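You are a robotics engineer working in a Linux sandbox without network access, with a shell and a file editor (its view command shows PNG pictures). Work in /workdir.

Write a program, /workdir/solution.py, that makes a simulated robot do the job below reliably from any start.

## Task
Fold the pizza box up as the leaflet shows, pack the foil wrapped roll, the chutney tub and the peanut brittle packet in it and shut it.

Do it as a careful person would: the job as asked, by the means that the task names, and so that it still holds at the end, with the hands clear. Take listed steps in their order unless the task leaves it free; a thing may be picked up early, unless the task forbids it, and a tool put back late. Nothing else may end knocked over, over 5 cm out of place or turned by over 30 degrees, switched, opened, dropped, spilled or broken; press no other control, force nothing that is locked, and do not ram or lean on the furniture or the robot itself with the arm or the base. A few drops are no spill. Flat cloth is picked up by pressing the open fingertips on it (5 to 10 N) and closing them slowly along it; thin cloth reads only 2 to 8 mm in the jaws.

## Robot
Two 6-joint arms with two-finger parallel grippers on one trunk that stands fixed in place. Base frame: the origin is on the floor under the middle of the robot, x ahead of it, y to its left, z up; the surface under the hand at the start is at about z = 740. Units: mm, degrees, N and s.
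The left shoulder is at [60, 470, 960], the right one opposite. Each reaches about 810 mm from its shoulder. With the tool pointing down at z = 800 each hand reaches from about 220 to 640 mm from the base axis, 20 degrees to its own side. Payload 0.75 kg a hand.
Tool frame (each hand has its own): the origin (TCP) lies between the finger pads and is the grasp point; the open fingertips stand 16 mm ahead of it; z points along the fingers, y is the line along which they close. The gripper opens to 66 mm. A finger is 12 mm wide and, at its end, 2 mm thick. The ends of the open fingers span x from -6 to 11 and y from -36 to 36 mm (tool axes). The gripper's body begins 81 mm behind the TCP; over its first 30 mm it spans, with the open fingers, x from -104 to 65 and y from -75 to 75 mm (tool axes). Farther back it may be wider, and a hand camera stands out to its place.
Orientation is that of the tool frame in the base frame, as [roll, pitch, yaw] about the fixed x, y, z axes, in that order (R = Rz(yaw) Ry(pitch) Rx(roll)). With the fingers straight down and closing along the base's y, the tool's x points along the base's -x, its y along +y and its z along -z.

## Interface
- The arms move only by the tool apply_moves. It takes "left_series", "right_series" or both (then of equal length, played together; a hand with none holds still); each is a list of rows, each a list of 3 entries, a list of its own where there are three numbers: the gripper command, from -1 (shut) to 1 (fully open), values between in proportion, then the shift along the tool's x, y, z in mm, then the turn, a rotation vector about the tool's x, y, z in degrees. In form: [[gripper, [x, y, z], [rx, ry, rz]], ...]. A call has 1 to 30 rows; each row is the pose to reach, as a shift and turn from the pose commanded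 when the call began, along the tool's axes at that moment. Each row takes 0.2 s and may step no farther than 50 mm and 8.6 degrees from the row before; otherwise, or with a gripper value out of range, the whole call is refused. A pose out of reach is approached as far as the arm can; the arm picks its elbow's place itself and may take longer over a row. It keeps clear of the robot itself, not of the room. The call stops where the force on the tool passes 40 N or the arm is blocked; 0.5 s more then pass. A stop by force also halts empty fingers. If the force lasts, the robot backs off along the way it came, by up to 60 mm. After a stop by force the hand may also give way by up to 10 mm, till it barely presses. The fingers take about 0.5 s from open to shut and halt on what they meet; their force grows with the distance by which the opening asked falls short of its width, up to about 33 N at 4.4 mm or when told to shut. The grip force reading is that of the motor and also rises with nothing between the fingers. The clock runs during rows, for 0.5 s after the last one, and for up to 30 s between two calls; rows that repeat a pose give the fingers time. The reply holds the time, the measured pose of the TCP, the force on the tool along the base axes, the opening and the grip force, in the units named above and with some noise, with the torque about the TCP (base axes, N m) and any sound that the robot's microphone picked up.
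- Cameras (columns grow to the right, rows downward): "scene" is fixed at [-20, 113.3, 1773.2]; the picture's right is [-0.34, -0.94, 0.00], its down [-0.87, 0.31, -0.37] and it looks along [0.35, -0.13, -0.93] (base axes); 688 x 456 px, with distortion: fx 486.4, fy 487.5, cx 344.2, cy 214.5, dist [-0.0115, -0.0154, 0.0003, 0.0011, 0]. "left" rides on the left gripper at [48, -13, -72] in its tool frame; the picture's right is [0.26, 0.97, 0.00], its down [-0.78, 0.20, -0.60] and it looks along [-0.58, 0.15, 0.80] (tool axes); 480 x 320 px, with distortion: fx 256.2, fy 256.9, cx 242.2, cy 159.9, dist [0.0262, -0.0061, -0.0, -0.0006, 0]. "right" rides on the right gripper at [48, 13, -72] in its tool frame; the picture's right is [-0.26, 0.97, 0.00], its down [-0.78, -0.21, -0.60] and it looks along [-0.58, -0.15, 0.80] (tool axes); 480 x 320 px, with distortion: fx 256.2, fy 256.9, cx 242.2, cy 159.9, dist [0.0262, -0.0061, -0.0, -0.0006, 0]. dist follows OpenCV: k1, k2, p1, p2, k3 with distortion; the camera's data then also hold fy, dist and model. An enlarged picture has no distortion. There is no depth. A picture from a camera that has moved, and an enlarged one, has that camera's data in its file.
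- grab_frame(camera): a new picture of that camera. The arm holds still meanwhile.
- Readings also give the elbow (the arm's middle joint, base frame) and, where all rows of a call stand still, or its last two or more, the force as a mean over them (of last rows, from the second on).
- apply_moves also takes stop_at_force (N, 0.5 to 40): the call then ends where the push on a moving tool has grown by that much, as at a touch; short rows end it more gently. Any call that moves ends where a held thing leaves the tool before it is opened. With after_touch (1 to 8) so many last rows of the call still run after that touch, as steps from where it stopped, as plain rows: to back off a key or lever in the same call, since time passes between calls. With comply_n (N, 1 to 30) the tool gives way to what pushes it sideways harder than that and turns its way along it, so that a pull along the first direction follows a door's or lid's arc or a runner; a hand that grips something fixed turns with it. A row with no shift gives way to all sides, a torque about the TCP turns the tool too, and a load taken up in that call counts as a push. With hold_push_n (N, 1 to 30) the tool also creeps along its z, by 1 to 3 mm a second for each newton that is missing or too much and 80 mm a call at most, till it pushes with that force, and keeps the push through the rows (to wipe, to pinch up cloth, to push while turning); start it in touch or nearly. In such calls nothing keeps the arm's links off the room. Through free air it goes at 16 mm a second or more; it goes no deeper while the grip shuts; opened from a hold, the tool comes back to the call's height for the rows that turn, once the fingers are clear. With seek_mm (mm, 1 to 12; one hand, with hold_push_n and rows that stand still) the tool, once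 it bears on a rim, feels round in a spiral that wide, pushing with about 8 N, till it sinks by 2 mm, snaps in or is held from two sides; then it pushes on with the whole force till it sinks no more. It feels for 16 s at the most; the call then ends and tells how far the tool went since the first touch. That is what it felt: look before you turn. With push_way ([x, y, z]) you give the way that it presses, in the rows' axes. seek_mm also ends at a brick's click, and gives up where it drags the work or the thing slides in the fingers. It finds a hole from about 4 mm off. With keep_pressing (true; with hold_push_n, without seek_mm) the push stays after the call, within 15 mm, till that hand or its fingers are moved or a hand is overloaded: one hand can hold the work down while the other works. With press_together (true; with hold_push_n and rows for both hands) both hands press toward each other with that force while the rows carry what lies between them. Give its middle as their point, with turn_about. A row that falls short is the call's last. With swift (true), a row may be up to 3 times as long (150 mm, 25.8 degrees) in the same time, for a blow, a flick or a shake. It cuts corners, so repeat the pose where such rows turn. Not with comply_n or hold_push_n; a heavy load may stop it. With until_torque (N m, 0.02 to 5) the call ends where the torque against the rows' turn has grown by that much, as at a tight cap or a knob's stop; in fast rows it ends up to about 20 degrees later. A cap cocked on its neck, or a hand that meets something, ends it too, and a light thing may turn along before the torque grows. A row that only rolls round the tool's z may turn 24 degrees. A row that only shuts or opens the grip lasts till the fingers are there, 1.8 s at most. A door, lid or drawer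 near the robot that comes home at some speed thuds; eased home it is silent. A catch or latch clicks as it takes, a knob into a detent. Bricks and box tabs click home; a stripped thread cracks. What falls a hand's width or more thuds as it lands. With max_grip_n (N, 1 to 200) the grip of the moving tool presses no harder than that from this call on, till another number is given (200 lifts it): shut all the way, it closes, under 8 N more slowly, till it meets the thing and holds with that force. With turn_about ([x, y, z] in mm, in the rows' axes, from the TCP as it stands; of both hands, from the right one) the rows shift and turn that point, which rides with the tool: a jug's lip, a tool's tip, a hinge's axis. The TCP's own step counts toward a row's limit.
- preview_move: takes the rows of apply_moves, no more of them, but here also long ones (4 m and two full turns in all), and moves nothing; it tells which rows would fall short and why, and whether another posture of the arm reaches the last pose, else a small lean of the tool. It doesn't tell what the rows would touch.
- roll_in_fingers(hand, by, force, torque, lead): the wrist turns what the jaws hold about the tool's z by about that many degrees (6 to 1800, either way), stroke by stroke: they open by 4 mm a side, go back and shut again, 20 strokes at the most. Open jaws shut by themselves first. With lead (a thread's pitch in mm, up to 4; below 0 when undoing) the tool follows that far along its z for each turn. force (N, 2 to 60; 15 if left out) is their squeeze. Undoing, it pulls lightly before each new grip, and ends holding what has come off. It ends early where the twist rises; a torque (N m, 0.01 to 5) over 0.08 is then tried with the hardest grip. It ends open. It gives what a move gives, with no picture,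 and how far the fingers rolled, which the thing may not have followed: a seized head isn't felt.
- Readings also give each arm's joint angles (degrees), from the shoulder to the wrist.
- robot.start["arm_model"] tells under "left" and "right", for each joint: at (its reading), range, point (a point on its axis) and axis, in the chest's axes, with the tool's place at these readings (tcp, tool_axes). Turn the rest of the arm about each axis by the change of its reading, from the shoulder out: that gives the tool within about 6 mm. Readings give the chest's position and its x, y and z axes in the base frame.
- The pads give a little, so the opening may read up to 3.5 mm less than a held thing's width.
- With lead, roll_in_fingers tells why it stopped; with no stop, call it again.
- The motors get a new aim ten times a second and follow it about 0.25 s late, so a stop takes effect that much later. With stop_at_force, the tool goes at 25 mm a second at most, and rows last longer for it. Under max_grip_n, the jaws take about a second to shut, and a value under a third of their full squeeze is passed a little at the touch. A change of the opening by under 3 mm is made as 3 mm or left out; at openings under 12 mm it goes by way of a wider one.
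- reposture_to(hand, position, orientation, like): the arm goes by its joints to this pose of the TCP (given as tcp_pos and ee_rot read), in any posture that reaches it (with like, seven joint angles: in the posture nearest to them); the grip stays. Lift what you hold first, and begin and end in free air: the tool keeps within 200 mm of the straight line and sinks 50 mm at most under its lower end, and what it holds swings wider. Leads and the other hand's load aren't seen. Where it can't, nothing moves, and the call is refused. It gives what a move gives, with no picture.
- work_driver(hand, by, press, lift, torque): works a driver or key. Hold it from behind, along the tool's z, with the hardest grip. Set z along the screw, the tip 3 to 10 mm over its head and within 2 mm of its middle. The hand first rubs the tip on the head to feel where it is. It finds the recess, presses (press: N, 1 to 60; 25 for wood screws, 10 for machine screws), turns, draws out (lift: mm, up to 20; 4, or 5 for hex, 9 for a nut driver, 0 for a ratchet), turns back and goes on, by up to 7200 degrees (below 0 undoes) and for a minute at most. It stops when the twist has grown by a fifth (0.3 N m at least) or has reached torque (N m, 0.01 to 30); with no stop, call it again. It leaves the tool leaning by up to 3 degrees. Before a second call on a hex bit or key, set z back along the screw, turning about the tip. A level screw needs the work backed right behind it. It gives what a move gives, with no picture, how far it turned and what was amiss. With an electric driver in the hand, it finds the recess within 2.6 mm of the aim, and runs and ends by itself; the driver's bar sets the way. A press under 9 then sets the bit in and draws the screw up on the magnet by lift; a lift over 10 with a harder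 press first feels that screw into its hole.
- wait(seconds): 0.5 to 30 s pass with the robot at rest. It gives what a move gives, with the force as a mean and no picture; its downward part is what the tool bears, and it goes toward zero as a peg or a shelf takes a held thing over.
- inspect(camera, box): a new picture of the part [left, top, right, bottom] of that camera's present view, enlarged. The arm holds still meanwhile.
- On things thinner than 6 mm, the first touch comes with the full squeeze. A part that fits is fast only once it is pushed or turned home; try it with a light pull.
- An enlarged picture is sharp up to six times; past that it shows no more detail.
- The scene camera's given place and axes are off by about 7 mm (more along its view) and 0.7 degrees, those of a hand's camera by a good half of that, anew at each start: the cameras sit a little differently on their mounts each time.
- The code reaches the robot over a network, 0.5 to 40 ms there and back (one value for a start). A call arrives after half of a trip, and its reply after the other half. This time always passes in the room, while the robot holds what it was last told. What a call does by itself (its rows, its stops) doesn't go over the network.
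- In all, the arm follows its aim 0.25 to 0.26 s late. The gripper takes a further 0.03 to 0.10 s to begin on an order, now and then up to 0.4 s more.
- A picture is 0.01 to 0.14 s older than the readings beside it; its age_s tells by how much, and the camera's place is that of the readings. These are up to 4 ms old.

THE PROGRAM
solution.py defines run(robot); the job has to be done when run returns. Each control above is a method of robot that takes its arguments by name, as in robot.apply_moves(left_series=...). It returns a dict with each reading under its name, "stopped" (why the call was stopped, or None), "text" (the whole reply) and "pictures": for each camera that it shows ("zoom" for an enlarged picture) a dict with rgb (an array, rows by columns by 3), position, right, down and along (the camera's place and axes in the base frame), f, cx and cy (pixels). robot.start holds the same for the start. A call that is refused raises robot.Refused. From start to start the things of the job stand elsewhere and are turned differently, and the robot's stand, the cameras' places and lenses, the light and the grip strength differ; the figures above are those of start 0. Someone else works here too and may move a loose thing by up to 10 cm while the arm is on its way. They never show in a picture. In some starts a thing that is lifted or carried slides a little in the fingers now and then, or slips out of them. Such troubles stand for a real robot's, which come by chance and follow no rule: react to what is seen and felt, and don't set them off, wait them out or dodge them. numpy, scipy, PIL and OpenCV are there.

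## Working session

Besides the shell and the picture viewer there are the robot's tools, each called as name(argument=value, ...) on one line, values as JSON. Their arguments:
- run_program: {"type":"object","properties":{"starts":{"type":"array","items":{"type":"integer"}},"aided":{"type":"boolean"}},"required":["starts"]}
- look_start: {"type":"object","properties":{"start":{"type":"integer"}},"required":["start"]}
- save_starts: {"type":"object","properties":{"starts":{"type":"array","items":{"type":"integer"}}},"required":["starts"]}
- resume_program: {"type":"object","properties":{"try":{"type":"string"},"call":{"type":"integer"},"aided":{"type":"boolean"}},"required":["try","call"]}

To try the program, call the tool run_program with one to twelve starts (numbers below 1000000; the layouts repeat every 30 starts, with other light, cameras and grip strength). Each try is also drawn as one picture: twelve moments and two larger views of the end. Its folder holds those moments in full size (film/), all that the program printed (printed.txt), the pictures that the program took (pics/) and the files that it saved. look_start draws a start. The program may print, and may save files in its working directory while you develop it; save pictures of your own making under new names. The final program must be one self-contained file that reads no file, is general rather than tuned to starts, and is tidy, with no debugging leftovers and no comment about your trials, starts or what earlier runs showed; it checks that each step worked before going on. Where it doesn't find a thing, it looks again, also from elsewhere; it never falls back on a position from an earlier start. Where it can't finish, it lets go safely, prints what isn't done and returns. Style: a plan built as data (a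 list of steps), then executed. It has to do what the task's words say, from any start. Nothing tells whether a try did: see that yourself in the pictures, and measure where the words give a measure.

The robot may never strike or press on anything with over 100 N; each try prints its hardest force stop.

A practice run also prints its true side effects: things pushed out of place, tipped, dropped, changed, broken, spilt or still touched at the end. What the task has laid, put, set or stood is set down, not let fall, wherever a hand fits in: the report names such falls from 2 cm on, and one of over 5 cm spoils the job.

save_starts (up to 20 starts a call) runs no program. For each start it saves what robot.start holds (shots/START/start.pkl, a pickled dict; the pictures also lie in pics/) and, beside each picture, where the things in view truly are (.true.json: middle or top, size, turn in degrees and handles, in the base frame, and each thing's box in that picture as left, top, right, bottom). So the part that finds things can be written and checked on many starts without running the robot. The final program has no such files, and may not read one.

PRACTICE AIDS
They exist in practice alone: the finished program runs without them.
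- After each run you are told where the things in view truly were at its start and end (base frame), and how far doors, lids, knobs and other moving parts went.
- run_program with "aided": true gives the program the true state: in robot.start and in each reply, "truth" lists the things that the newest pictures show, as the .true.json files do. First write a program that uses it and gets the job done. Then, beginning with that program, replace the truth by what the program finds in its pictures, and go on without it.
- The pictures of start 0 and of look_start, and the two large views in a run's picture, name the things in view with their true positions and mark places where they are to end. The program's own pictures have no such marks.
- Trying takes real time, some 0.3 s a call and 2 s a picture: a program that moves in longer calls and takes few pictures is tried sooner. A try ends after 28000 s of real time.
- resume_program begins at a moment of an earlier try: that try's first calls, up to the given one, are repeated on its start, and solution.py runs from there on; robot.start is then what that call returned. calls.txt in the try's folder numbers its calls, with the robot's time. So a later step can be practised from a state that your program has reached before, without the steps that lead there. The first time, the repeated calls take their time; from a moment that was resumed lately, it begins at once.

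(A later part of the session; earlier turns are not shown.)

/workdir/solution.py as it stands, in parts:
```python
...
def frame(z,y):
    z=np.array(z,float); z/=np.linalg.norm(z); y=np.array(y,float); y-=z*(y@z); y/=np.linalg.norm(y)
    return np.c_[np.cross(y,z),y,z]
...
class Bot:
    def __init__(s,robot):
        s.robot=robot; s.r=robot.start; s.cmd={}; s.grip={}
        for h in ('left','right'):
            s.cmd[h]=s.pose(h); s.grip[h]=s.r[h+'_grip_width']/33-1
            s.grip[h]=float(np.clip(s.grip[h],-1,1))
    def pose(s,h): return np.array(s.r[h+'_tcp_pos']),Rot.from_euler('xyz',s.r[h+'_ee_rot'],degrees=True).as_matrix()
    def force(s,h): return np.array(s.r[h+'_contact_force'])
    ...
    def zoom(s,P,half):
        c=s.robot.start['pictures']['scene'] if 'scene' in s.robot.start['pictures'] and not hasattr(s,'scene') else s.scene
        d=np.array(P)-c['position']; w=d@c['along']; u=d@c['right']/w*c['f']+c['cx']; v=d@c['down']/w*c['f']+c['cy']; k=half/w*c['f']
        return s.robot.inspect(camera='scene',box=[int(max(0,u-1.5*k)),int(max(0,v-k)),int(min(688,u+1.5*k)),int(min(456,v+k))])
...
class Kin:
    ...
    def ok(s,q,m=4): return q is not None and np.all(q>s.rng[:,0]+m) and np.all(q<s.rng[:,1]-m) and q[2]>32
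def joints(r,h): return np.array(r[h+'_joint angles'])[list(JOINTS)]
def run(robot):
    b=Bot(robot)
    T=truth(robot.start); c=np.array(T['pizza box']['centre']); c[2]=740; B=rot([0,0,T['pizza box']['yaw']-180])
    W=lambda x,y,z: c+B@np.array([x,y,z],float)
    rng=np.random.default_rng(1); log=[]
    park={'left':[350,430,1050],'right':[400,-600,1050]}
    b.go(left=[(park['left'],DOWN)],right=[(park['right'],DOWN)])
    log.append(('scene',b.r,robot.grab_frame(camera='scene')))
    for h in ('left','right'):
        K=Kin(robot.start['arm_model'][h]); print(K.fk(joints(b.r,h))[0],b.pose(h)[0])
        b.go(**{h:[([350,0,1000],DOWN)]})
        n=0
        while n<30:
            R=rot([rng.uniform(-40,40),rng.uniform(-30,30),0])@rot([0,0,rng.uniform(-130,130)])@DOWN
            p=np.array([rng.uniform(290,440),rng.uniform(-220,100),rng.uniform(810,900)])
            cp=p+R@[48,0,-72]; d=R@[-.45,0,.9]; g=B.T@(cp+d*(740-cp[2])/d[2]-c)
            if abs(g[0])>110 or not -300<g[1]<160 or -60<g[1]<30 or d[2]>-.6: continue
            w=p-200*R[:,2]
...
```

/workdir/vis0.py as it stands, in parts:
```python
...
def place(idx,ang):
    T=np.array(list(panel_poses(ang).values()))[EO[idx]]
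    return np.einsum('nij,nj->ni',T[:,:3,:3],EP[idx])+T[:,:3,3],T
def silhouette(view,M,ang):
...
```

```bash
cd /workdir; mkdir -p src; cat > src/a_geom.py <<'EOF'
import cv2
import numpy as np
from scipy.ndimage import map_coordinates
from scipy.spatial import cKDTree
from scipy.spatial.transform import Rotation

TABLE = 740.0
CARD = 2.8
HANDS = ("left", "right")
TIP = np.array([2.5, 0.0, 16.0])      # middle of the shut fingertips, tool frame
JAW = 66.0


class Trouble(Exception):
    """A step cannot be finished."""


# ---------------------------------------------------------------- poses

def vec(*a):
    return np.array(a, float)


def unit(v):
    return np.asarray(v, float) / np.linalg.norm(v)


def rodrigues(v):
    return cv2.Rodrigues(np.asarray(v, float))[0]


def rotvec(R):
    return Rotation.from_matrix(R).as_rotvec()


def spin(axis, degrees):
    return rodrigues(np.radians(degrees) * unit(axis))


def pose(p=(0, 0, 0), R=np.eye(3)):
    T = np.eye(4)
    T[:3, :3], T[:3, 3] = R, p
    return T


def nudge(x):
    """Pose from a shift and a rotation vector."""
    return pose(x[:3], rodrigues(x[3:6]))


def hinge(point, axis, degrees):
    R = spin(axis, degrees)
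    return pose(point - R @ point, R)


def apply(T, P):
    return np.asarray(P, float) @ T[:3, :3].T + T[:3, 3]


def aim(along, across):
    """Tool axes with the fingers `along` and the jaws closing near `across`."""
    z = unit(along)
    y = unit(across - z * (z @ across))
    return np.c_[np.cross(y, z), y, z]


def blend(A, B, t):
    turn = rodrigues(t * rotvec(A[:3, :3].T @ B[:3, :3]))
    return pose(A[:3, 3] + t * (B[:3, 3] - A[:3, 3]), A[:3, :3] @ turn)


def gap(A, B):
    """Distance (mm) and angle (degrees) between two poses."""
    return np.linalg.norm(A[:3, 3] - B[:3, 3]), np.degrees(np.linalg.norm(rotvec(A[:3, :3].T @ B[:3, :3])))


X, Y, Z = np.eye(3)
DOWN = aim(-Z, Y)
inv = np.linalg.inv


# ---------------------------------------------------------------- the blank
# Box frame: origin under the middle of the floor panel, y toward the front wall, z up.

def both_halves(half):
    return half + [(-x, y) for x, y in half[::-1]]


def make_panels():
    """name -> (parent, point on the crease, crease axis, outline when flat)"""
    panels = {
        "floor": (None, None, None, both_halves([(81.5, -86.5), (81.5, 86.5)])),
        "front": ("floor", (0, 86.5), X, both_halves([(81.5, 86.5), (82.7, 93), (82.7, 137.6)])),
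        "top": ("front", (0, 137.6), X, both_halves([(78.5, 137.6), (78.5, 144.3)])),
        "inner": ("top", (0, 144.3), X, both_halves(
            [(78.5, 144.3), (75.5, 192), (62, 192), (60, 195), (30, 195), (28, 192)])),
        "back": ("floor", (0, -86.5), -X, both_halves([(81, -137.7), (81, -86.5)])),
        "lid": ("back", (0, -137.7), -X, both_halves([(77, -300), (77, -137.7)])),
        "flap": ("lid", (0, -300), -X, both_halves([(60, -343), (71.5, -300)])),
    }
    side = [(81.5, -83.2), (132, -83.2), (132, 83.2), (81.5, 83.2)]
    ear = [(84.7, 83.2), (130.2, 83.2), (130.2, 121), (120.2, 142), (84.7, 142)]
    wing = [(77, -293), (119.6, -277), (119.6, -191), (111, -175), (101, -160), (92, -150.5), (84, -145.5), (77, -144)]
    for s, name in SIDES.items():
        def put(points, sy=1):
            return [(s * x, sy * y) for x, y in points][::s * sy]
        panels[name + " side"] = ("floor", (s * 81.5, 0), -s * Y, put(side))
        panels[name + " front ear"] = (name + " side", (0, 83.2), X, put(ear))
        panels[name + " back ear"] = (name + " side", (0, -83.2), -X, put(ear, -1))
        panels[name + " wing"] = ("lid", (s * 77, 0), -s * Y, put(wing))
    return panels


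SIDES = {1: "far", -1: "near"}
PANELS = make_panels()
CREASES = list(PANELS)[1:]
SLOTS = [[(s * x, y) for x, y in [(26.5, 77), (26.5, 81.5), (63, 81.5), (63, 77)]][::s] for s in SIDES]


def panel_poses(angles):
    """Where each flat panel has gone, in the box frame, at these crease angles."""
    poses = {"floor": np.eye(4)}
    for name in CREASES:
        parent, point, axis, _ = PANELS[name]
        poses[name] = poses[parent] @ hinge(vec(*point, CARD / 2), axis, angles.get(name, 0.0))
    return poses


def carried_by(name, crease):
    return name is not None and (name == crease or carried_by(PANELS[name][0], crease))


def sample_edges():
    points, tangents, owners = [], [], []
    for i, (name, panel) in enumerate(PANELS.items()):
        for outline in [panel[3]] + (SLOTS if name == "floor" else []):
            outline = np.array(outline, float)
            for a, b in zip(outline, np.roll(outline, -1, 0)):
                n = max(1, int(np.linalg.norm(b - a) / 1.5))
                for z in (0, CARD):
                    points += [[*(a + (k + 0.5) / n * (b - a)), z] for k in range(n)]
                    tangents += [[*unit(b - a), 0]] * n
                    owners += [i] * n
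    return np.array(points), np.array(tangents), np.array(owners)


EDGE_POINTS, EDGE_TANGENTS, EDGE_OWNERS = sample_edges()
CARRIED = np.array([[carried_by(name, crease) for crease in CREASES] for name in PANELS])


# ---------------------------------------------------------------- the arms

class Chain:
    """Kinematics of one arm; joint angles in degrees."""
    USED = [0, 1, 3, 4, 5, 6]

    def __init__(self, model, chest):
        def pick(key):
            return np.array(model[key], float)[self.USED]
        self.zero, self.range = pick("at"), pick("range")
        self.points = pick("point") + chest
        self.axes = np.array([unit(a) for a in pick("axis")])
        self.tool = pose(model["tcp"] + chest, Rotation.from_matrix(np.transpose(model["tool_axes"])).as_matrix())

    def forward(self, q):
        """Tool pose, and a point on and the direction of each joint axis."""
        T, points, axes = np.eye(4), [], []
        for point, axis, angle in zip(self.points, self.axes, q - self.zero):
            points.append(apply(T, point))
            axes.append(T[:3, :3] @ axis)
            T = T @ hinge(point, axis, angle)
        return T @ self.tool, np.array(points), np.array(axes)

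    def solve(self, goal, q):
        """Joint angles near q that reach the goal, or None."""
        q = np.array(q, float)
        for _ in range(40):
            T, points, axes = self.forward(q)
            miss = np.r_[goal[:3, 3] - T[:3, 3], 200 * cv2.Rodrigues(goal[:3, :3] @ T[:3, :3].T)[0].ravel()]
            if np.linalg.norm(miss) < 0.05:
                return q
            J = np.r_[np.cross(axes, T[:3, 3] - points).T, 200 * axes.T]
            step = np.linalg.solve(J.T @ J + 10 * np.eye(6), J.T @ miss)
            q += np.degrees(step * min(1, 0.3 / np.abs(step).max()))
        return None

    def margin(self, q):
        """Degrees left to the nearest joint limit or to a straight elbow."""
        if q is None:
            return -90.0
        return min((q - self.range[:, 0]).min(), (self.range[:, 1] - q).min(), q[2] - 20)

EOF
cat > src/b_vision.py <<'EOF'

# ---------------------------------------------------------------- pictures

def sample(image, uv):
    return map_coordinates(image, uv.T[::-1], order=1, mode="nearest")


class View:
    """One picture with its camera's data. Edge points are kept undistorted, about the picture's centre."""

    def __init__(self, camera, picture):
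        self.camera, self.rgb, self.f = camera, picture["rgb"], picture["f"]
        self.K = np.array([[self.f, 0, picture["cx"]], [0, picture.get("fy", self.f), picture["cy"]], [0, 0, 1.0]])
        self.dist = np.array(picture.get("dist", np.zeros(5)), float)
        axes = np.c_[picture["right"], picture["down"], picture["along"]]
        self.given = pose(picture["position"], Rotation.from_matrix(axes).as_matrix())
        self.smooth = cv2.GaussianBlur(self.rgb.astype(np.float32), (0, 0), 0.7)
        self.warmth = (self.smooth[..., 0] - self.smooth[..., 2]) / (self.smooth.sum(2) + 20)
        self.q = self.width = None

    def ideal(self, uv):
        if not len(uv):
            return np.zeros((0, 2))
        return cv2.undistortPoints(np.asarray(uv, float).reshape(-1, 1, 2), self.K, self.dist).reshape(-1, 2) * self.f

    def pixels(self, in_camera):
        points = np.asarray(in_camera, float).reshape(-1, 1, 3)
        return cv2.projectPoints(points, np.zeros(3), np.zeros(3), self.K, self.dist)[0].reshape(-1, 2)

    def card_outline(self):
        """Points where brown card borders on the blue table, with outward normals."""
        red, warmth = self.smooth[..., 0], self.warmth
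        tint = red - self.smooth[..., 2]
        found = []
        for across, (a, b) in enumerate(((tint[:-1], tint[1:]), (tint[:, :-1], tint[:, 1:]))):
            v, u = np.nonzero(a * b < 0)
            t = a[v, u] / (a[v, u] - b[v, u])
            found.append(np.c_[u + t * across, v + t * (1 - across)])
        uv = np.vstack(found)
        gy, gx = np.gradient(cv2.GaussianBlur(np.clip(warmth, -0.12, 0.12), (0, 0), 1.2))
        n = -np.c_[sample(gx, uv), sample(gy, uv)]
        n /= np.linalg.norm(n, axis=1)[:, None] + 1e-9
        brown = (warmth > 0.1) & (warmth < 0.3)
        card_red = np.median(red[brown]) if brown.any() else 255
        good = (np.maximum(sample(warmth, uv - 2 * n), sample(warmth, uv - 3.5 * n)) > 0.085)
        good &= np.minimum(sample(warmth, uv + 2 * n), sample(warmth, uv + 3.5 * n)) < -0.07
        good &= (sample(warmth, uv - 5 * n) < 0.33) & (sample(red, uv - 5 * n) > 0.45 * card_red)
        return self.ideal(uv[good]), n[good]

    def dark_outline(self):
        """Points where something black borders on anything lighter, with outward normals."""
        light = self.smooth.sum(2) + 20
        level = np.log(light)
        v, u = np.nonzero(cv2.Canny(np.clip((level - 3) * 60, 0, 255).astype(np.uint8), 25, 60, L2gradient=True))
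        gy, gx = np.gradient(level)
        uv, n = np.c_[u, v].astype(float), np.c_[gx[v, u], gy[v, u]]
        n /= np.linalg.norm(n, axis=1)[:, None] + 1e-9
        dark, bright = sample(light, uv - 4 * n), sample(light, uv + 4 * n)
        good = (bright > 1.6 * dark) & (dark < 0.5 * np.percentile(light, 85))
        uv, n, half = uv[good], n[good], (dark + bright)[good] / 2
        for _ in range(3):
            slope = np.maximum(sample(light, uv + n / 2) - sample(light, uv - n / 2), 1)
            uv = uv + n * np.clip((half - sample(light, uv)) / slope, -1, 1)[:, None]
        return self.ideal(uv), n


def project_edges(points, tangents, f):
    """Ideal pixels and picture normals of edge points given in the camera's frame."""
    xy = points[:, :2] / np.maximum(points[:, 2:], 1)
    way = tangents[:, :2] - xy * tangents[:, 2:]
    way /= np.linalg.norm(way, axis=1)[:, None] + 1e-9
    return xy * f, np.c_[way[:, 1], -way[:, 0]]


def finger_edges(width):
    """Points and tangents along the outline of both fingertips, tool frame."""
    points, tangents = [], []
    for s in (1, -1):
        y = width / 2 + 0.1
        for a, b in (((7.2, y + 2.86, 16), (13.5, y + 14.9, -14)), ((-1.5, y, 16), (6.5, y, 16)),
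                     ((-2.3, y, 16), (-14.5, y + 3.5, -19))):
            a, b = vec(*a) * (1, s, 1), vec(*b) * (1, s, 1)
            points += [a + t * (b - a) for t in np.linspace(0.08, 0.92, 25)]
            tangents += [b - a] * 25
    return np.array(points), np.array(tangents)


def placed_edges(poses, which=slice(None)):
    T = np.array(list(poses.values()))[EDGE_OWNERS[which]]
    points = np.einsum("nij,nj->ni", T[:, :3, :3], EDGE_POINTS[which]) + T[:, :3, 3]
    return points, np.einsum("nij,nj->ni", T[:, :3, :3], EDGE_TANGENTS[which])


def silhouette(view, poses):
    """Edge points on the box's outer outline: indices, ideal pixels, outward normals. Poses: camera frame."""
    points, tangents = placed_edges(poses)
    xy, n = project_edges(points, tangents, view.f)
    border = 80
    origin = view.K[:2, 2] + border
    mask = np.zeros([2 * (size + 2 * border) for size in view.rgb.shape[:2]], np.uint8)

    def corners(name, outline, heights):
        P = apply(poses[name], [(x, y, z) for z in heights for x, y in outline])
        return ((P[:, :2] / np.maximum(P[:, 2:], 10) * view.f + origin) * 32).clip(-1e7, 1e7).astype(np.int32)

    for name, panel in PANELS.items():
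        if name == "inner":
            for z in (0, CARD / 2, CARD):
                cv2.fillPoly(mask, [corners(name, panel[3], [z])], 1, shift=4)
        else:
            cv2.fillConvexPoly(mask, cv2.convexHull(corners(name, panel[3], (0, CARD))), 1, shift=4)
        for slot in SLOTS if name == "floor" else ():
            cv2.fillConvexPoly(mask, corners(name, slot, [CARD / 2]), 0, shift=4)

    def bare(p):
        u, v = np.round((p + origin) * 2).clip(-1, 1e6).astype(int).T
        inside = (u >= 0) & (v >= 0) & (u < mask.shape[1]) & (v < mask.shape[0])
        return inside & (mask[v * inside, u * inside] == 0)

    ahead, behind = bare(xy + n), bare(xy - n)
    which = np.nonzero((ahead != behind) & (points[:, 2] > 15))[0]
    return which, xy[which], np.where(ahead[:, None], n, -n)[which]


def pair(xy, n, other_xy, other_n, radius):
    """For each edge point the nearest like-facing other one, and whether it is near enough."""
    weight = 2 * radius + 3
    far, nearest = cKDTree(np.c_[other_xy, weight * other_n]).query(np.c_[xy, weight * n])
    return nearest, far < 2.5 * radius + 3


def pixel_slopes(points, n, f):
    """How far an edge moves along its normal for each mm that its point moves in the camera's frame."""
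    return np.c_[n, -(n * points[:, :2]).sum(1) / points[:, 2]] * f / points[:, 2:]


class Belief:
    """Joint estimate, with covariance, of the arms' and cameras' errors, the box's pose and its crease angles."""
    JOINTS = {"left": slice(0, 6), "right": slice(6, 12)}
    FOOT = {"left": slice(12, 18), "right": slice(18, 24)}
    MOUNT = {"left": slice(24, 30), "right": slice(30, 36), "scene": slice(36, 42)}
    BOX = slice(42, 48)
    FOLDS = slice(48, 48 + len(CREASES))
    JITTER = slice(FOLDS.stop, FOLDS.stop + 6)

    def __init__(self, chains):
        self.chains = chains
        self.x = np.zeros(self.JITTER.stop)
        joints, foot = [1.0, 1.0, 1.2, 2.5, 2.5, 2.5], [1.5] * 3 + [0.003] * 3
        mount, scene = [3, 3, 4] + [0.005] * 3, [6, 6, 12] + [0.012] * 3
        spread = joints * 2 + foot * 2 + mount * 2 + scene + [1] * 6 + [0.1] * len(CREASES) + [1] * 6
        self.P = np.diag(np.square(spread))

    def reset(self, part, value, spread):
        """Forget what is known about a part of the state and start it anew."""
        self.x[part] = value
        self.P[part, :] = 0
        self.P[:, part] = 0
        self.P[part, part] = np.diag(np.square(np.broadcast_to(spread, self.x[part].shape)))

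    def loosen(self, shift, turn):
        """The box may have slid on the table."""
        self.P[self.BOX, self.BOX] += np.diag(np.square([shift, shift, 0.1, 0.001, 0.001, np.radians(turn)]))

    def expect(self, crease, angle, spread):
        i = self.FOLDS.start + CREASES.index(crease)
        self.reset(slice(i, i + 1), angle, spread)

    @property
    def box(self):
        b = self.x[self.BOX]
        return pose(b[:3], rodrigues([b[3], b[4], 0]) @ rodrigues(b[5] * Z))

    @property
    def angles(self):
        return dict(zip(CREASES, self.x[self.FOLDS]))

    def doubt(self, crease):
        i = self.FOLDS.start + CREASES.index(crease)
        return np.sqrt(self.P[i, i])

    def foot(self, hand):
        shoulder = pose(self.chains[hand].points[1])
        return shoulder @ nudge(self.x[self.FOOT[hand]]) @ inv(shoulder)

    def correction(self, hand, q):
        """Turns a pose as read at joint readings q into the true one."""
        chain = self.chains[hand]
        return self.foot(hand) @ chain.forward(q + self.x[self.JOINTS[hand]])[0] @ inv(chain.forward(q)[0])

    def joints_for(self, hand, goal, q):
        """Joint readings near q at which the tool truly stands at the goal, or None."""
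        offsets = self.x[self.JOINTS[hand]]
        true = self.chains[hand].solve(inv(self.foot(hand)) @ goal, q + offsets)
        return None if true is None else true - offsets

    def eye(self, view):
        """True pose of the camera that took a picture."""
        T = view.given @ nudge(self.x[self.MOUNT[view.camera]]) @ nudge(self.x[self.JITTER])
        return T if view.camera == "scene" else self.correction(view.camera, view.q) @ T

    def eye_slopes(self, view):
        """Shift and turn of the camera, in its own axes, for each entry of the state."""
        G = np.zeros((6, len(self.x)))
        G[:, self.MOUNT[view.camera]] = G[:, self.JITTER] = np.eye(6)
        if view.camera != "scene":
            T = self.eye(view)
            _, points, axes = self.chains[view.camera].forward(view.q)
            back = np.kron(np.eye(2), T[:3, :3].T)
            G[:, self.JOINTS[view.camera]] = back @ np.radians(np.c_[np.cross(axes, T[:3, 3] - points), axes]).T
            lever = np.cross(np.eye(3), T[:3, 3] - points[1]).T
            G[:, self.FOOT[view.camera]] = back @ np.block([[np.eye(3), lever], [np.zeros((3, 3)), np.eye(3)]])
        return G

    def refine(self, measure, radii):
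        """Robust Gauss-Newton update; measure(radius) gives misses (px), their slopes and their noise."""
        x0, prior, H = self.x.copy(), inv(self.P), None
        for radius in radii:
            miss, J, noise = measure(radius)
            if len(miss) < 12:
                self.x = x0
                return np.zeros(0)
            w = 1 / (1 + (2 * miss / radius) ** 2) / np.maximum(noise, 2 * radius) ** 2
            H = J.T @ (J * w[:, None]) + prior
            self.x = self.x - np.linalg.solve(H, J.T @ (w * miss) + prior @ (self.x - x0))
        self.P = inv(H)
        return miss

    def see_fingers(self, view, tool):
        """Learn how a hand's camera sits on its mount from its own fingertips. `tool` is the pose as read."""
        seen, facing = view.dark_outline()
        if len(seen) < 50:
            return 0.0
        points, tangents = finger_edges(view.width)
        middles = np.c_[np.full(len(points), 2), np.sign(points[:, 1]) * (view.width / 2 + 3), np.zeros(len(points))]

        def measure(radius):
            T = inv(view.given @ nudge(self.x[self.MOUNT[view.camera]])) @ tool
            P = apply(T, points)
            xy, n = project_edges(P, tangents @ T[:3, :3].T, view.f)
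            n *= np.sign(((xy - project_edges(apply(T, middles), P, view.f)[0]) * n).sum(1))[:, None]
            nearest, good = pair(xy, n, seen, facing, radius)
            slopes = pixel_slopes(P, n, view.f)
            J = np.zeros((len(P), len(self.x)))
            J[:, self.MOUNT[view.camera]] = -np.c_[slopes, np.cross(P, slopes)]
            return ((xy - seen[nearest]) * n).sum(1)[good], J[good], 3.0

        return np.sum(np.abs(self.refine(measure, (25, 15, 10, 6, 4, 2, 1.5, 1.5))) < 0.8) / len(points)

    def see_box(self, view, reach):
        """Fit the box to a picture, searching `reach` mm wide. Gives the share of the outline that fits."""
        seen, facing = view.card_outline()
        if len(seen) < 30:
            return 0.0
        self.reset(self.JITTER, 0, [0.01] * 3 + [1e-5] * 3 if view.camera == "scene" else [0.5] * 3 + [0.003] * 3)
        scale = view.f / np.linalg.norm(self.eye(view)[:3, 3] - self.box[:3, 3])
        G = self.eye_slopes(view)

        def measure(radius):
            world = inv(self.eye(view))
            box = world @ self.box
            poses = {name: box @ T for name, T in panel_poses(self.angles).items()}
            which, xy, n = silhouette(view, poses)
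            if len(which) < 12:
                return [], None, None
            nearest, good = pair(seen, facing, xy, n, radius)
            which, xy, n = which[nearest[good]], xy[nearest[good]], n[nearest[good]]
            P = placed_edges(poses, which)[0]
            slopes = pixel_slopes(P, n, view.f)
            J = -np.c_[slopes, np.cross(P, slopes)] @ G
            J[:, self.BOX] = np.c_[slopes @ world[:3, :3], np.cross(P - box[:3, 3], slopes) @ world[:3, :3]]
            for i, crease in enumerate(CREASES):
                _, point, axis, _ = PANELS[crease]
                swing = np.cross(poses[crease][:3, :3] @ axis, P - apply(poses[crease], (*point, CARD / 2)))
                J[:, self.FOLDS.start + i] = np.radians((swing * slopes).sum(1)) * CARRIED[EDGE_OWNERS[which], i]
            return ((xy - seen[good]) * n).sum(1), J, 3.0 * max(1, scale)

        radii = [r for r in reach * scale * 0.7 ** np.arange(14) if r > 1.5] + [1.5] * 3
        miss = self.refine(measure, radii)
        return np.sum(np.abs(miss) < max(1.2, scale)) / len(seen)

EOF
cat > src/c_motion.py <<'EOF'

# ---------------------------------------------------------------- the robot

def finger(R, point, width=0.0, which=0):
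    """Tool pose that puts the inner end of one fingertip (which: +1, -1; 0 for the middle) at a point."""
    return pose(point - R @ (TIP + which * width / 2 * Y), R)


class Body:
    """The robot, driven in true coordinates."""

    def __init__(self, robot):
        self.robot, self.reply = robot, robot.start
        chest = np.array(robot.start["chest position"], float)
        self.chains = {h: Chain(robot.start["arm_model"][h], chest) for h in HANDS}
        self.belief = Belief(self.chains)
        self.overview = View("scene", robot.start["pictures"]["scene"])
        self.sent = {h: self.read(h) for h in HANDS}
        self.goal = {h: self.tool(h) for h in HANDS}
        self.trim = {h: np.zeros(6) for h in HANDS}
        self.jaw = {h: JAW for h in HANDS}

    def q(self, hand):
        return np.array(self.reply[hand + "_joint angles"], float)[Chain.USED]

    def read(self, hand):
        R = Rotation.from_euler("xyz", self.reply[hand + "_ee_rot"], degrees=True).as_matrix()
        return pose(self.reply[hand + "_tcp_pos"], R)

    def tool(self, hand):
        return self.belief.correction(hand, self.q(hand)) @ self.read(hand)

    def width(self, hand):
        return self.reply[hand + "_grip_width"]

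    def rows(self, hand, path, pace):
        """Waypoints (pose, opening) cut into steps."""
        here, jaw, rows = self.goal[hand], self.jaw[hand], []
        for goal, opening in path:
            goal, opening = here if goal is None else goal, jaw if opening is None else opening
            far, turn = gap(here, goal)
            n = max(1, int(np.ceil(max(far / pace, turn / min(7, pace / 2)))))
            rows += [(blend(here, goal, (i + 1) / n), opening) for i in range(n)]
            here, jaw = goal, opening
        return rows

    def move(self, pace=30.0, **paths):
        """Run both hands' waypoints together. False if the robot stopped."""
        options = {k: paths.pop(k) for k in list(paths) if k not in HANDS}
        plans = {h: self.rows(h, path, pace) for h, path in paths.items()}
        count = max(map(len, plans.values()))
        for h, rows in plans.items():
            q, plans[h] = self.q(h), []
            for goal, opening in rows + rows[-1:] * (count - len(rows)):
                q = self.belief.joints_for(h, goal, q)
                if self.chains[h].margin(q) < 0:
                    raise Trouble(f"the {h} hand cannot reach {goal[:3, 3].round()}")
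                plans[h].append((goal, opening, self.chains[h].forward(q + self.trim[h])[0]))
        for first in range(0, count, 30):
            series = {}
            for h, rows in plans.items():
                series[h + "_series"] = []
                for _, opening, sent in rows[first:first + 30]:
                    step = inv(self.sent[h]) @ sent
                    turn = np.degrees(rotvec(step[:3, :3]))
                    series[h + "_series"].append([2 * opening / JAW - 1, step[:3, 3].tolist(), turn.tolist()])
            self.reply = self.robot.apply_moves(**series, **options)
            for h, rows in plans.items():
                self.goal[h], self.jaw[h], self.sent[h] = rows[first:first + 30][-1]
            if self.reply["stopped"]:
                for h in plans:
                    self.sent[h], self.goal[h], self.trim[h] = self.read(h), self.tool(h), np.zeros(6)
                return False
        return True

    def settle(self, *hands, within=1.2):
        """Work against friction and sag until the hands stand at their goals."""
        for _ in range(6):
            off = [h for h in hands if np.linalg.norm(apply(self.tool(h), TIP) - apply(self.goal[h], TIP)) > within]
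            if not off:
                break
            for h in off:
                self.trim[h] += np.clip(self.belief.joints_for(h, self.goal[h], self.q(h)) - self.q(h), -1.5, 1.5)
            self.move(**{h: [(None, None)] for h in off})

    def picture(self, camera):
        view = View(camera, self.robot.grab_frame(camera=camera)["pictures"][camera])
        if camera != "scene":
            view.q, view.width = self.q(camera), self.width(camera)
        return view

    def enlarged(self, points, margin=10):
        """An enlarged scene picture that holds these points."""
        uv = self.overview.pixels(apply(inv(self.belief.eye(self.overview)), points))
        size = self.overview.rgb.shape[1::-1]
        box = np.r_[np.clip(uv.min(0) - margin, 0, np.subtract(size, 40)), np.clip(uv.max(0) + margin, 40, size)]
        return View("scene", self.robot.inspect(camera="scene", box=[int(b) for b in box])["pictures"]["zoom"])

EOF
cat > src/dev.py <<'EOF'

# ---- dev helpers
import pickle, os
np.set_printoptions(precision=1,suppress=True,linewidth=200)
TN={'right side':'near side','left side':'far side','front wall':'front','wall top':'top','inner wall':'inner','back wall':'back','lid':'lid','right front ear':'near front ear','left front ear':'far front ear','right back ear':'near back ear','left back ear':'far back ear','left lid wing':'far wing','right lid wing':'near wing','lid flap':'flap'}
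def short(n): return ''.join(w[0] for w in n.split()) if ' ' in n else n
def truth(r):
    t=r.get('truth'); t=t['things'] if isinstance(t,dict) else t
    return {o['name']:o for o in t or []}
def tru(r):
    T=truth(r); s=''
    if 'pizza box' in T: b=T['pizza box']; s=f"box {[int(v) for v in b['centre']]} {(b['yaw'])%360-180:.0f} t{b['tilt']} "
    return s+' '.join(f"{short(v)}={T['pizza box '+k]['now']:.0f}" for k,v in TN.items() if 'pizza box '+k in T and abs(T['pizza box '+k]['now'])>0.5)
def LOG(*a):
    with open('log.txt','a') as f: print(*a,file=f)
class Rec:
    def __init__(s,robot): s.robot=robot; s.start=robot.start; s.Refused=robot.Refused; s.calls=[]; s.n=0; s.body=None
    def __getattr__(s,name):
        def f(**kw):
            r=getattr(s.robot,name)(**kw); s.n+=1; s.last=r
            s.calls.append((name,kw,{k:v for k,v in r.items() if k!='pictures'}))
            if r.get('stopped'): LOG('STOP',s.n,r['stopped'])
            extra=[l for l in r['text'].split('\n') if not l.startswith(('left','right','chest','time_s','taken')) and 'times; it has' not in l]
            if extra: LOG('TEXT',s.n,extra)
            return r
        return f
def show(b,h,tag=''):
    B=inv(b.belief.box); p=apply(B@b.tool(h),TIP); g=apply(B@b.goal[h],TIP)
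    LOG(b.robot.n,tag,h[0],'tip',p,'err',p-g,'F',B[:3,:3]@b.reply[h+'_contact_force'],'w',b.width(h),b.reply[h+'_grip_force'],'|',tru(b.reply))
def est(b):
    x=b.belief.x[Belief.BOX]; return f"est {x[:3]} {np.degrees(x[5]):.1f} "+' '.join(f"{short(k)}={v:.0f}~{b.belief.doubt(k):.0f}" for k,v in b.belief.angles.items() if abs(v)>1)
def overlay(belief,view,k=1):
    im=cv2.resize(view.rgb[...,::-1],None,fx=k,fy=k,interpolation=cv2.INTER_CUBIC); M=inv(belief.eye(view))@belief.box
    for (n,v),T in zip(PANELS.items(),panel_poses(belief.angles).values()):
        for poly in [v[3]]+(SLOTS if n=='floor' else []):
            poly=np.array(poly); P=np.vstack([np.linspace(a,b,12) for a,b in zip(poly,np.roll(poly,-1,0))])
            Q=apply(M@T,np.c_[P,np.full(len(P),CARD)]); ok=(Q[:,2]>10)&(np.linalg.norm(Q[:,:2],axis=1)<1.5*Q[:,2]); uv=(view.pixels(Q)+.5)*k-.5
            for i in range(0,len(P)-1):
                if ok[i] and ok[i+1]: cv2.line(im,tuple((uv[i]*16).astype(int).tolist()),tuple((uv[i+1]*16).astype(int).tolist()),(0,255,0),1,cv2.LINE_AA,4)
    return im
def save(b,name):
    d=dict(b.__dict__); d.pop('robot'); d['belief']=(b.belief.x,b.belief.P); d['chains']={h:c.__dict__ for h,c in b.chains.items()}; d['overview']=b.overview.__dict__
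    d['reply']={k:v for k,v in b.reply.items() if k!='pictures'}
    pickle.dump((d,b.robot.n),open(name+'.pkl','wb')); LOG('saved',name,'at call',b.robot.n)
def load(robot,path,cls=None):
    d,n=pickle.load(open(path,'rb')); cls=cls or Body; b=cls.__new__(cls); b.__dict__.update(d); b.robot=robot; robot.n=n
    def mk(c,dd): o=c.__new__(c); o.__dict__.update(dd); return o
    b.chains={h:mk(Chain,c) for h,c in d['chains'].items()}; b.overview=mk(View,d['overview']); b.belief=Belief(b.chains); b.belief.x,b.belief.P=d['belief']
    return b
def run(robot):
    r=Rec(robot)
    try: main(r)
    except Exception:
        import traceback; LOG(traceback.format_exc()); print(traceback.format_exc()[-300:])
    pickle.dump(r.calls,open('calls.pkl','wb'))
EOF
cat > exp.py <<'EOF'
def main(robot):
    b=Body(robot); bel=b.belief
    T=truth(robot.start)['pizza box']
    bel.reset(bel.BOX,[*T['centre'][:2],TABLE,0,0,np.radians(T['yaw']%360-180)],[10,10,.2,.001,.001,.05])
    b.move(left=[(pose([350,400,1050],DOWN),None)],right=[(pose([400,-600,1050],DOWN),None)])
    v=b.enlarged(apply(bel.box,[[x,y,0] for x in (-135,135) for y in (-345,195)])); LOG('scene',bel.see_box(v,25),est(b))
    for h,s in (('left',1),('right',-1)):
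        for p,R in (([330,20*s,920],spin(Z,-60*s)@DOWN),([330,20*s,850],spin(X,-25*s)@spin(Z,-90*s)@DOWN),([310,0,830],spin(Y,-10)@DOWN),([400,20*s,830],spin(X,-20*s)@spin(Z,-150*s)@DOWN)):
            b.move(**{h:[(pose(p,R),None),(None,None)]}); v=b.picture(h)
            LOG(h,'%.2f %.2f'%(bel.see_fingers(v,b.read(h)),bel.see_box(v,30)),bel.x[bel.JOINTS[h]],bel.x[bel.MOUNT[h]][:3],est(b))
            cv2.imwrite(f'o{robot.n:03d}.png',overlay(bel,v))
        b.move(**{h:[(pose([350,250*s,950],spin(Z,-90*s)@DOWN),None)]})
    save(b,'cal')
    print(os.getcwd(),os.path.exists('/workdir/runs'),os.listdir('.')[:3])
    print(robot.preview_move(right_series=[[1,[0,0,-10],[0,0,0]]])['text'][:300])
EOF
cat > mk.sh <<'EOF'
cd /workdir; cat src/[a-c]_*.py $(ls src/d_*.py src/e_*.py 2>/dev/null) src/dev.py ${1:-exp.py} > solution.py; python3 -m py_compile solution.py
EOF
sh mk.sh
```

```text
(no output)
```

run_program(starts=[28], aided=true)

```text
start 28: the program ran to its end; ended at 8 s after 5 calls; force stops 0; side effects: none; picture: runs/007_start28/film.png
truly, at the start (base frame, mm): pizza box middle [367.0, -97.0, 741.0], turned -177.0 degrees; foil wrapped roll middle [512.0, 101.0, 752.0], turned -179.0 degrees; pizza box inside top [367.0, -99.0, 743.0], turned -177.0 degrees; chutney tub middle [312.0, 158.0, 752.0], turned 116.0 degrees; peanut brittle packet middle [435.0, 197.0, 749.0], turned -162.0 degrees; pizza box right side middle [260.0, -103.0, 741.0], turned to -0.0 degrees (shut 90.0, open 0.0); pizza box back wall middle [374.0, -209.0, 741.0], turned to -0.0 degrees (shut 90.0, open 0.0); pizza box right back ear middle [267.0, -215.0, 741.0], turned to 0.0 degrees (shut 90.0, open 0.0); pizza box front wall middle [361.0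, 15.0, 741.0], turned to -0.0 degrees (shut 90.0, open 0.0); pizza box left side middle [474.0, -91.0, 741.0], turned to -0.0 degrees (shut 90.0, open 0.0); pizza box right front ear middle [254.0, 9.0, 741.0], turned to -0.0 degrees (shut 90.0, open 0.0); pizza box wall top middle [359.0, 44.0, 741.0], turned to -0.0 degrees (shut 90.0, open 0.0); pizza box left back ear middle [480.0, -202.0, 741.0], turned to 0.0 degrees (shut 90.0, open 0.0); pizza box inner wall middle [357.0, 73.0, 741.0], turned to -0.0 degrees (shut 90.0, open 0.0); pizza box lid middle [380.0, -316.0, 741.0], turned to 0.0 degrees (shut 90.0, open 0.0); pizza box left front ear middle [467.0, 22.0, 741.0], turned to -0.0 degrees (shut 90.0, open 0.0)
truly, at the end (base frame, mm): pizza box middle [367.0, -97.0, 741.0], turned -177.0 degrees; foil wrapped roll middle [512.0, 101.0, 752.0], turned -179.0 degrees; pizza box inside top [367.0, -99.0, 743.0], turned -177.0 degrees; chutney tub middle [312.0, 158.0, 752.0], turned 116.0 degrees; peanut brittle packet middle [435.0, 197.0, 749.0], turned -162.0 degrees; pizza box front wall middle [361.0, 15.0, 741.0], turned to -0.0 degrees (shut 90.0, open 0.0); pizza box wall top middle [359.0, 44.0, 741.0], turned to -0.0 degrees (shut 90.0, open 0.0); pizza box inner wall middle [357.0, 73.0, 741.0], turned to -0.0 degrees (shut 90.0, open 0.0); pizza box right front ear middle [254.0, 9.0, 741.0], turned to -0.0 degrees (shut 90.0, open 0.0); pizza box left front ear middle [467.0, 22.0, 741.0], turned to -0.0 degrees (shut 90.0, open 0.0); pizza box right side middle [260.0, -103.0, 741.0], turned to -0.0 degrees (shut 90.0, open 0.0); pizza box left side middle [474.0, -91.0, 741.0], turned to -0.0 degrees (shut 90.0, open 0.0); pizza box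 back wall middle [374.0, -209.0, 741.0], turned to -0.0 degrees (shut 90.0, open 0.0); pizza box right back ear middle [267.0, -215.0, 741.0], turned to 0.0 degrees (shut 90.0, open 0.0); pizza box left back ear middle [480.0, -202.0, 741.0], turned to 0.0 degrees (shut 90.0, open 0.0); pizza box lid flap middle [386.0, -418.0, 741.0], turned to 0.0 degrees (shut 90.0, open 0.0)
truly, parts that move: pizza box right side turns from 90 (shut) to 0 (open) degrees: -0 at the start, -0 to -0 on the way, -0 at the end; pizza box back wall turns from 90 (shut) to 0 (open) degrees: -0 at the start, -0 to -0 on the way, -0 at the end; pizza box right back ear turns from 90 (shut) to 0 (open) degrees: 0 at the start, 0 to 0 on the way, 0 at the end; pizza box front wall turns from 90 (shut) to 0 (open) degrees: -0 at the start, -0 to -0 on the way, -0 at the end; pizza box left side turns from 90 (shut) to 0 (open) degrees: -0 at the start, -0 to -0 on the way, -0 at the end; pizza box right front ear turns from 90 (shut) to 0 (open) degrees: -0 at the start, -0 to -0 on the way, -0 at the end; pizza box wall top turns from 90 (shut) to 0 (open) degrees: -0 at the start, -0 to -0 on the way, -0 at the end; pizza box left back ear turns from 90 (shut) to 0 (open) degrees: 0 at the start, 0 to 0 on the way, 0 at the end
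r=getattr(s.robot,name)(**kw); s.n+=1; s.last=r
           ~~~~~~~~~~~~^^
Refused: row 1 steps farther than a row can; nothing moved
```

```bash
cd /workdir; cat $(ls -d runs/* | tail -1)/log.txt
```

```text
scene 0.9895596913300045 est [366.8 -91.  740. ] 3.9 
left 0.99 0.92 [ 0.   0.4  0.4 -2.3  0.5  2.5] [-0.8  0.2 -4.7] est [368.6 -91.2 740. ] 3.7 
Traceback (most recent call last):
  File "solution.py", line 623, in run
    try: main(r)
         ~~~~^^^
  File "solution.py", line 635, in main
    b.move(**{h:[(pose(p,R),None),(None,None)]}); v=b.picture(h)
    ~~~~~~^^^^^^^^^^^^^^^^^^^^^^^^^^^^^^^^^^^^^^
  File "solution.py", line 540, in move
    self.reply = self.robot.apply_moves(**series, **options)
                 ~~~~~~~~~~~~~~~~~~~~~~^^^^^^^^^^^^^^^^^^^^^
  File "solution.py", line 591, in f
    r=getattr(s.robot,name)(**kw); s.n+=1; s.last=r
Refused: row 1 steps farther than a row can; nothing moved
```

```bash
cd /workdir; python3 - <<'EOF'
s=open('src/c_motion.py').read()
s=s.replace("""        self.sent = {h: self.read(h) for h in HANDS}
        self.goal = {h: self.tool(h) for h in HANDS}
""","""        self.wanted = {h: self.q(h) for h in HANDS}      # joint readings aimed at
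        self.sent = {h: self.chains[h].forward(self.q(h))[0] for h in HANDS}
""")
s=s.replace("""    def width(self, hand):""","""    def goal(self, hand):
        q = self.wanted[hand]
        return self.belief.correction(hand, q) @ self.chains[hand].forward(q)[0]

    def width(self, hand):""")
s=s.replace("self.goal[hand], self.jaw[hand], []","self.goal(hand), self.jaw[hand], []")
s=s.replace("q, plans[h] = self.q(h), []","q, plans[h] = self.wanted[h], []")
s=s.replace("plans[h].append((goal, opening,","plans[h].append((q, opening,")
s=s.replace("self.goal[h], self.jaw[h], self.sent[h] = rows","self.wanted[h], self.jaw[h], self.sent[h] = rows")
s=s.replace("self.sent[h], self.goal[h], self.trim[h] = self.read(h), self.tool(h), np.zeros(6)","self.wanted[h], self.trim[h] = self.q(h), np.zeros(6)\n                    self.sent[h] = self.chains[h].forward(self.q(h))[0]")
s=s.replace("apply(self.goal[h], TIP)","apply(self.goal(h), TIP)").replace("self.belief.joints_for(h, self.goal[h], self.q(h)) - self.q(h)","self.wanted[h] - self.q(h)")
open('src/c_motion.py','w').write(s)
s=open('src/dev.py').read().replace("b.goal[h]","b.goal(h)"); open('src/dev.py','w').write(s)
EOF
sh mk.sh
```

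```text
(no output)
```

run_program(starts=[28], aided=true)

```text
start 28: the program ran to its end; ended at 39 s after 21 calls; force stops 0; side effects: none; picture: runs/008_start28/film.png
truly, at the start (base frame, mm): pizza box middle [367.0, -97.0, 741.0], turned -177.0 degrees; foil wrapped roll middle [512.0, 101.0, 752.0], turned -179.0 degrees; pizza box inside top [367.0, -99.0, 743.0], turned -177.0 degrees; chutney tub middle [312.0, 158.0, 752.0], turned 116.0 degrees; peanut brittle packet middle [435.0, 197.0, 749.0], turned -162.0 degrees; pizza box right side middle [260.0, -103.0, 741.0], turned to -0.0 degrees (shut 90.0, open 0.0); pizza box back wall middle [374.0, -209.0, 741.0], turned to -0.0 degrees (shut 90.0, open 0.0); pizza box right back ear middle [267.0, -215.0, 741.0], turned to 0.0 degrees (shut 90.0, open 0.0); pizza box front wall middle [361.0, 15.0, 741.0], turned to -0.0 degrees (shut 90.0, open 0.0); pizza box left side middle [474.0, -91.0, 741.0], turned to -0.0 degrees (shut 90.0, open 0.0); pizza box right front ear middle [254.0, 9.0, 741.0], turned to -0.0 degrees (shut 90.0, open 0.0); pizza box wall top middle [359.0, 44.0, 741.0], turned to -0.0 degrees (shut 90.0, open 0.0); pizza box left back ear middle [480.0, -202.0, 741.0], turned to 0.0 degrees (shut 90.0, open 0.0); pizza box inner wall middle [357.0, 73.0, 741.0], turned to -0.0 degrees (shut 90.0, open 0.0); pizza box lid middle [380.0, -316.0, 741.0], turned to 0.0 degrees (shut 90.0, open 0.0); pizza box left front ear middle [467.0, 22.0, 741.0], turned to -0.0 degrees (shut 90.0, open 0.0)
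truly, at the end (base frame, mm): pizza box middle [367.0, -97.0, 741.0], turned -177.0 degrees; foil wrapped roll middle [512.0, 101.0, 752.0], turned -179.0 degrees; pizza box inside top [367.0, -99.0, 743.0], turned -177.0 degrees; chutney tub middle [312.0, 158.0, 752.0], turned 116.0 degrees; peanut brittle packet middle [435.0, 197.0, 749.0], turned -162.0 degrees; pizza box back wall middle [374.0, -209.0, 741.0], turned to -0.0 degrees (shut 90.0, open 0.0); pizza box lid middle [380.0, -316.0, 741.0], turned to 0.0 degrees (shut 90.0, open 0.0); pizza box right back ear middle [267.0, -215.0, 741.0], turned to 0.0 degrees (shut 90.0, open 0.0); pizza box right lid wing middle [283.0, -325.0, 741.0], turned to 0.0 degrees (shut 90.0, open 0.0); pizza box left back ear middle [480.0, -202.0, 741.0], turned to 0.0 degrees (shut 90.0, open 0.0); pizza box left lid wing middle [477.0, -313.0, 741.0], turned to 0.0 degrees (shut 90.0, open 0.0); pizza box right side middle [260.0, -103.0, 741.0], turned to -0.0 degrees (shut 90.0, open 0.0); pizza box lid flap middle [386.0, -418.0, 741.0], turned to 0.0 degrees (shut 90.0, open 0.0); pizza box inner wall middle [357.0, 73.0, 741.0], turned to -0.0 degrees (shut 90.0, open 0.0); pizza box left side middle [474.0, -91.0, 741.0], turned to -0.0 degrees (shut 90.0, open 0.0); pizza box wall top middle [359.0, 44.0, 741.0], turned to -0.0 degrees (shut 90.0, open 0.0)
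truly, parts that move: pizza box right side turns from 90 (shut) to 0 (open) degrees: -0 at the start, -0 to -0 on the way, -0 at the end; pizza box back wall turns from 90 (shut) to 0 (open) degrees: -0 at the start, -0 to -0 on the way, -0 at the end; pizza box right back ear turns from 90 (shut) to 0 (open) degrees: 0 at the start, 0 to 0 on the way, 0 at the end; pizza box front wall turns from 90 (shut) to 0 (open) degrees: -0 at the start, -0 to -0 on the way, -0 at the end; pizza box left side turns from 90 (shut) to 0 (open) degrees: -0 at the start, -0 to -0 on the way, -0 at the end; pizza box right front ear turns from 90 (shut) to 0 (open) degrees: -0 at the start, -0 to -0 on the way, -0 at the end; pizza box wall top turns from 90 (shut) to 0 (open) degrees: -0 at the start, -0 to -0 on the way, -0 at the end; pizza box left back ear turns from 90 (shut) to 0 (open) degrees: 0 at the start, 0 to 0 on the way, 0 at the end
/workdir/runs/008_start28 True ['log.txt', '.link', 'o010.png']
every row is in reach
```

```bash
cd /workdir; cat $(ls -d runs/* | tail -1)/log.txt
```

```text
scene 0.9895596913300045 est [366.8 -91.  740. ] 3.9 
left 0.99 0.92 [ 0.   0.4  0.4 -2.3  0.5  2.5] [-0.8 -0.  -4.6] est [368.6 -91.2 740. ] 3.7 
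left 0.97 0.83 [-0.   0.4  0.3 -2.3  0.5  2.3] [-0.9  0.2 -4.8] est [368.7 -91.3 740. ] 3.6 
left 0.64 0.89 [ 0.1  0.4  0.4 -2.3  0.5  2.5] [-0.8 -0.1 -4.9] est [367.7 -92.2 740. ] 3.7 
left 0.69 0.79 [ 0.2  0.3  0.4 -2.2  0.5  2.6] [-0.9 -0.1 -4.9] est [366.8 -92.5 740. ] 3.7 
right 0.97 0.96 [ 0.6  0.3 -0.3 -0.9 -0.9  0.9] [ 1.4 -0.2 -6.1] est [366.  -93.8 740. ] 3.7 
right 0.94 0.63 [ 0.8  0.3 -0.4 -1.2 -0.8  1.3] [ 1.3 -0.3 -6.1] est [366.2 -93.7 740. ] 3.7 
right 0.57 0.96 [ 0.8  0.3 -0.4 -1.2 -0.8  1.4] [ 1.4 -0.4 -6.2] est [366.6 -93.8 740. ] 3.8 
right 0.69 0.57 [ 0.9  0.2 -0.2 -1.2 -0.8  1.5] [ 1.5 -0.5 -6. ] est [365.9 -94.  740. ] 3.7 
saved cal at call 20
TEXT 21 ['every row is in reach']
```

```bash
cd /workdir; cat > exp.py <<'EOF'
def main(robot):
    b=load(robot,'/workdir/runs/008_start28/cal.pkl'); bel=b.belief
    def at(R,p,w=0,k=0): return bel.box@finger(R,vec(*p),w,k)
    def look(h):
        v=b.picture(h); f=bel.see_box(v,10); LOG('look',h,'%.2f'%f,est(b)); cv2.imwrite(f'o{robot.n:03d}.png',overlay(bel,v))
    RL=spin(X,-30)@aim(-Z,-X); RR=spin(Y,10)@spin(X,15)@aim(-Z,-X)
    b.move(left=[(at(RL,(0,45,80)),66),(at(RL,(0,45,12)),66)]); b.settle('left'); show(b,'left')
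    b.move(left=[(at(RL,(0,45,-7)),66)],pace=5); show(b,'left')
    RR=spin(Y,10)@spin(X,15)@aim(-Z,X)
    b.move(right=[(at(RR,(140,-120,130),66,1),66),(at(RR,(140,-40,80),66,1),66),(at(RR,(140,-40,10),66,1),66)]); b.settle('right'); show(b,'right')
    bel.loosen(5,2); look('right'); look('left')
    b.move(right=[(at(RR,(138,-40,5),66,1),66)]); b.settle('right'); show(b,'right')
    def S(tag): LOG(robot.n,tag,'tip',apply(inv(bel.box)@b.tool('right'),TIP+33*Y),'F',b.reply['right_contact_force'],tru(b.reply))
    for z in (2,0,-2,-4): b.move(right=[(at(RR,(138,-40,z),66,1),66)]); S(z)
    save(b,'down')
    for x in (135,132,129,126): b.move(right=[(at(RR,(x,-40,-3),66,1),66)]); S(x)
    look('right')
    for a in (0,5,10,15,20,25,30,40,50,60,70,80,90):
        r=44; b.move(right=[(at(RR,(81.5+r*np.cos(np.radians(a)),-40,r*np.sin(np.radians(a))),66,1),66)]); S(a)
        if a in (20,50,90): b.picture('right')
    b.move(right=[(at(RR,(110,-40,80),66,1),66)]); S('off')
    b.picture('right')
EOF
sh mk.sh
```

```text
(no output)
```

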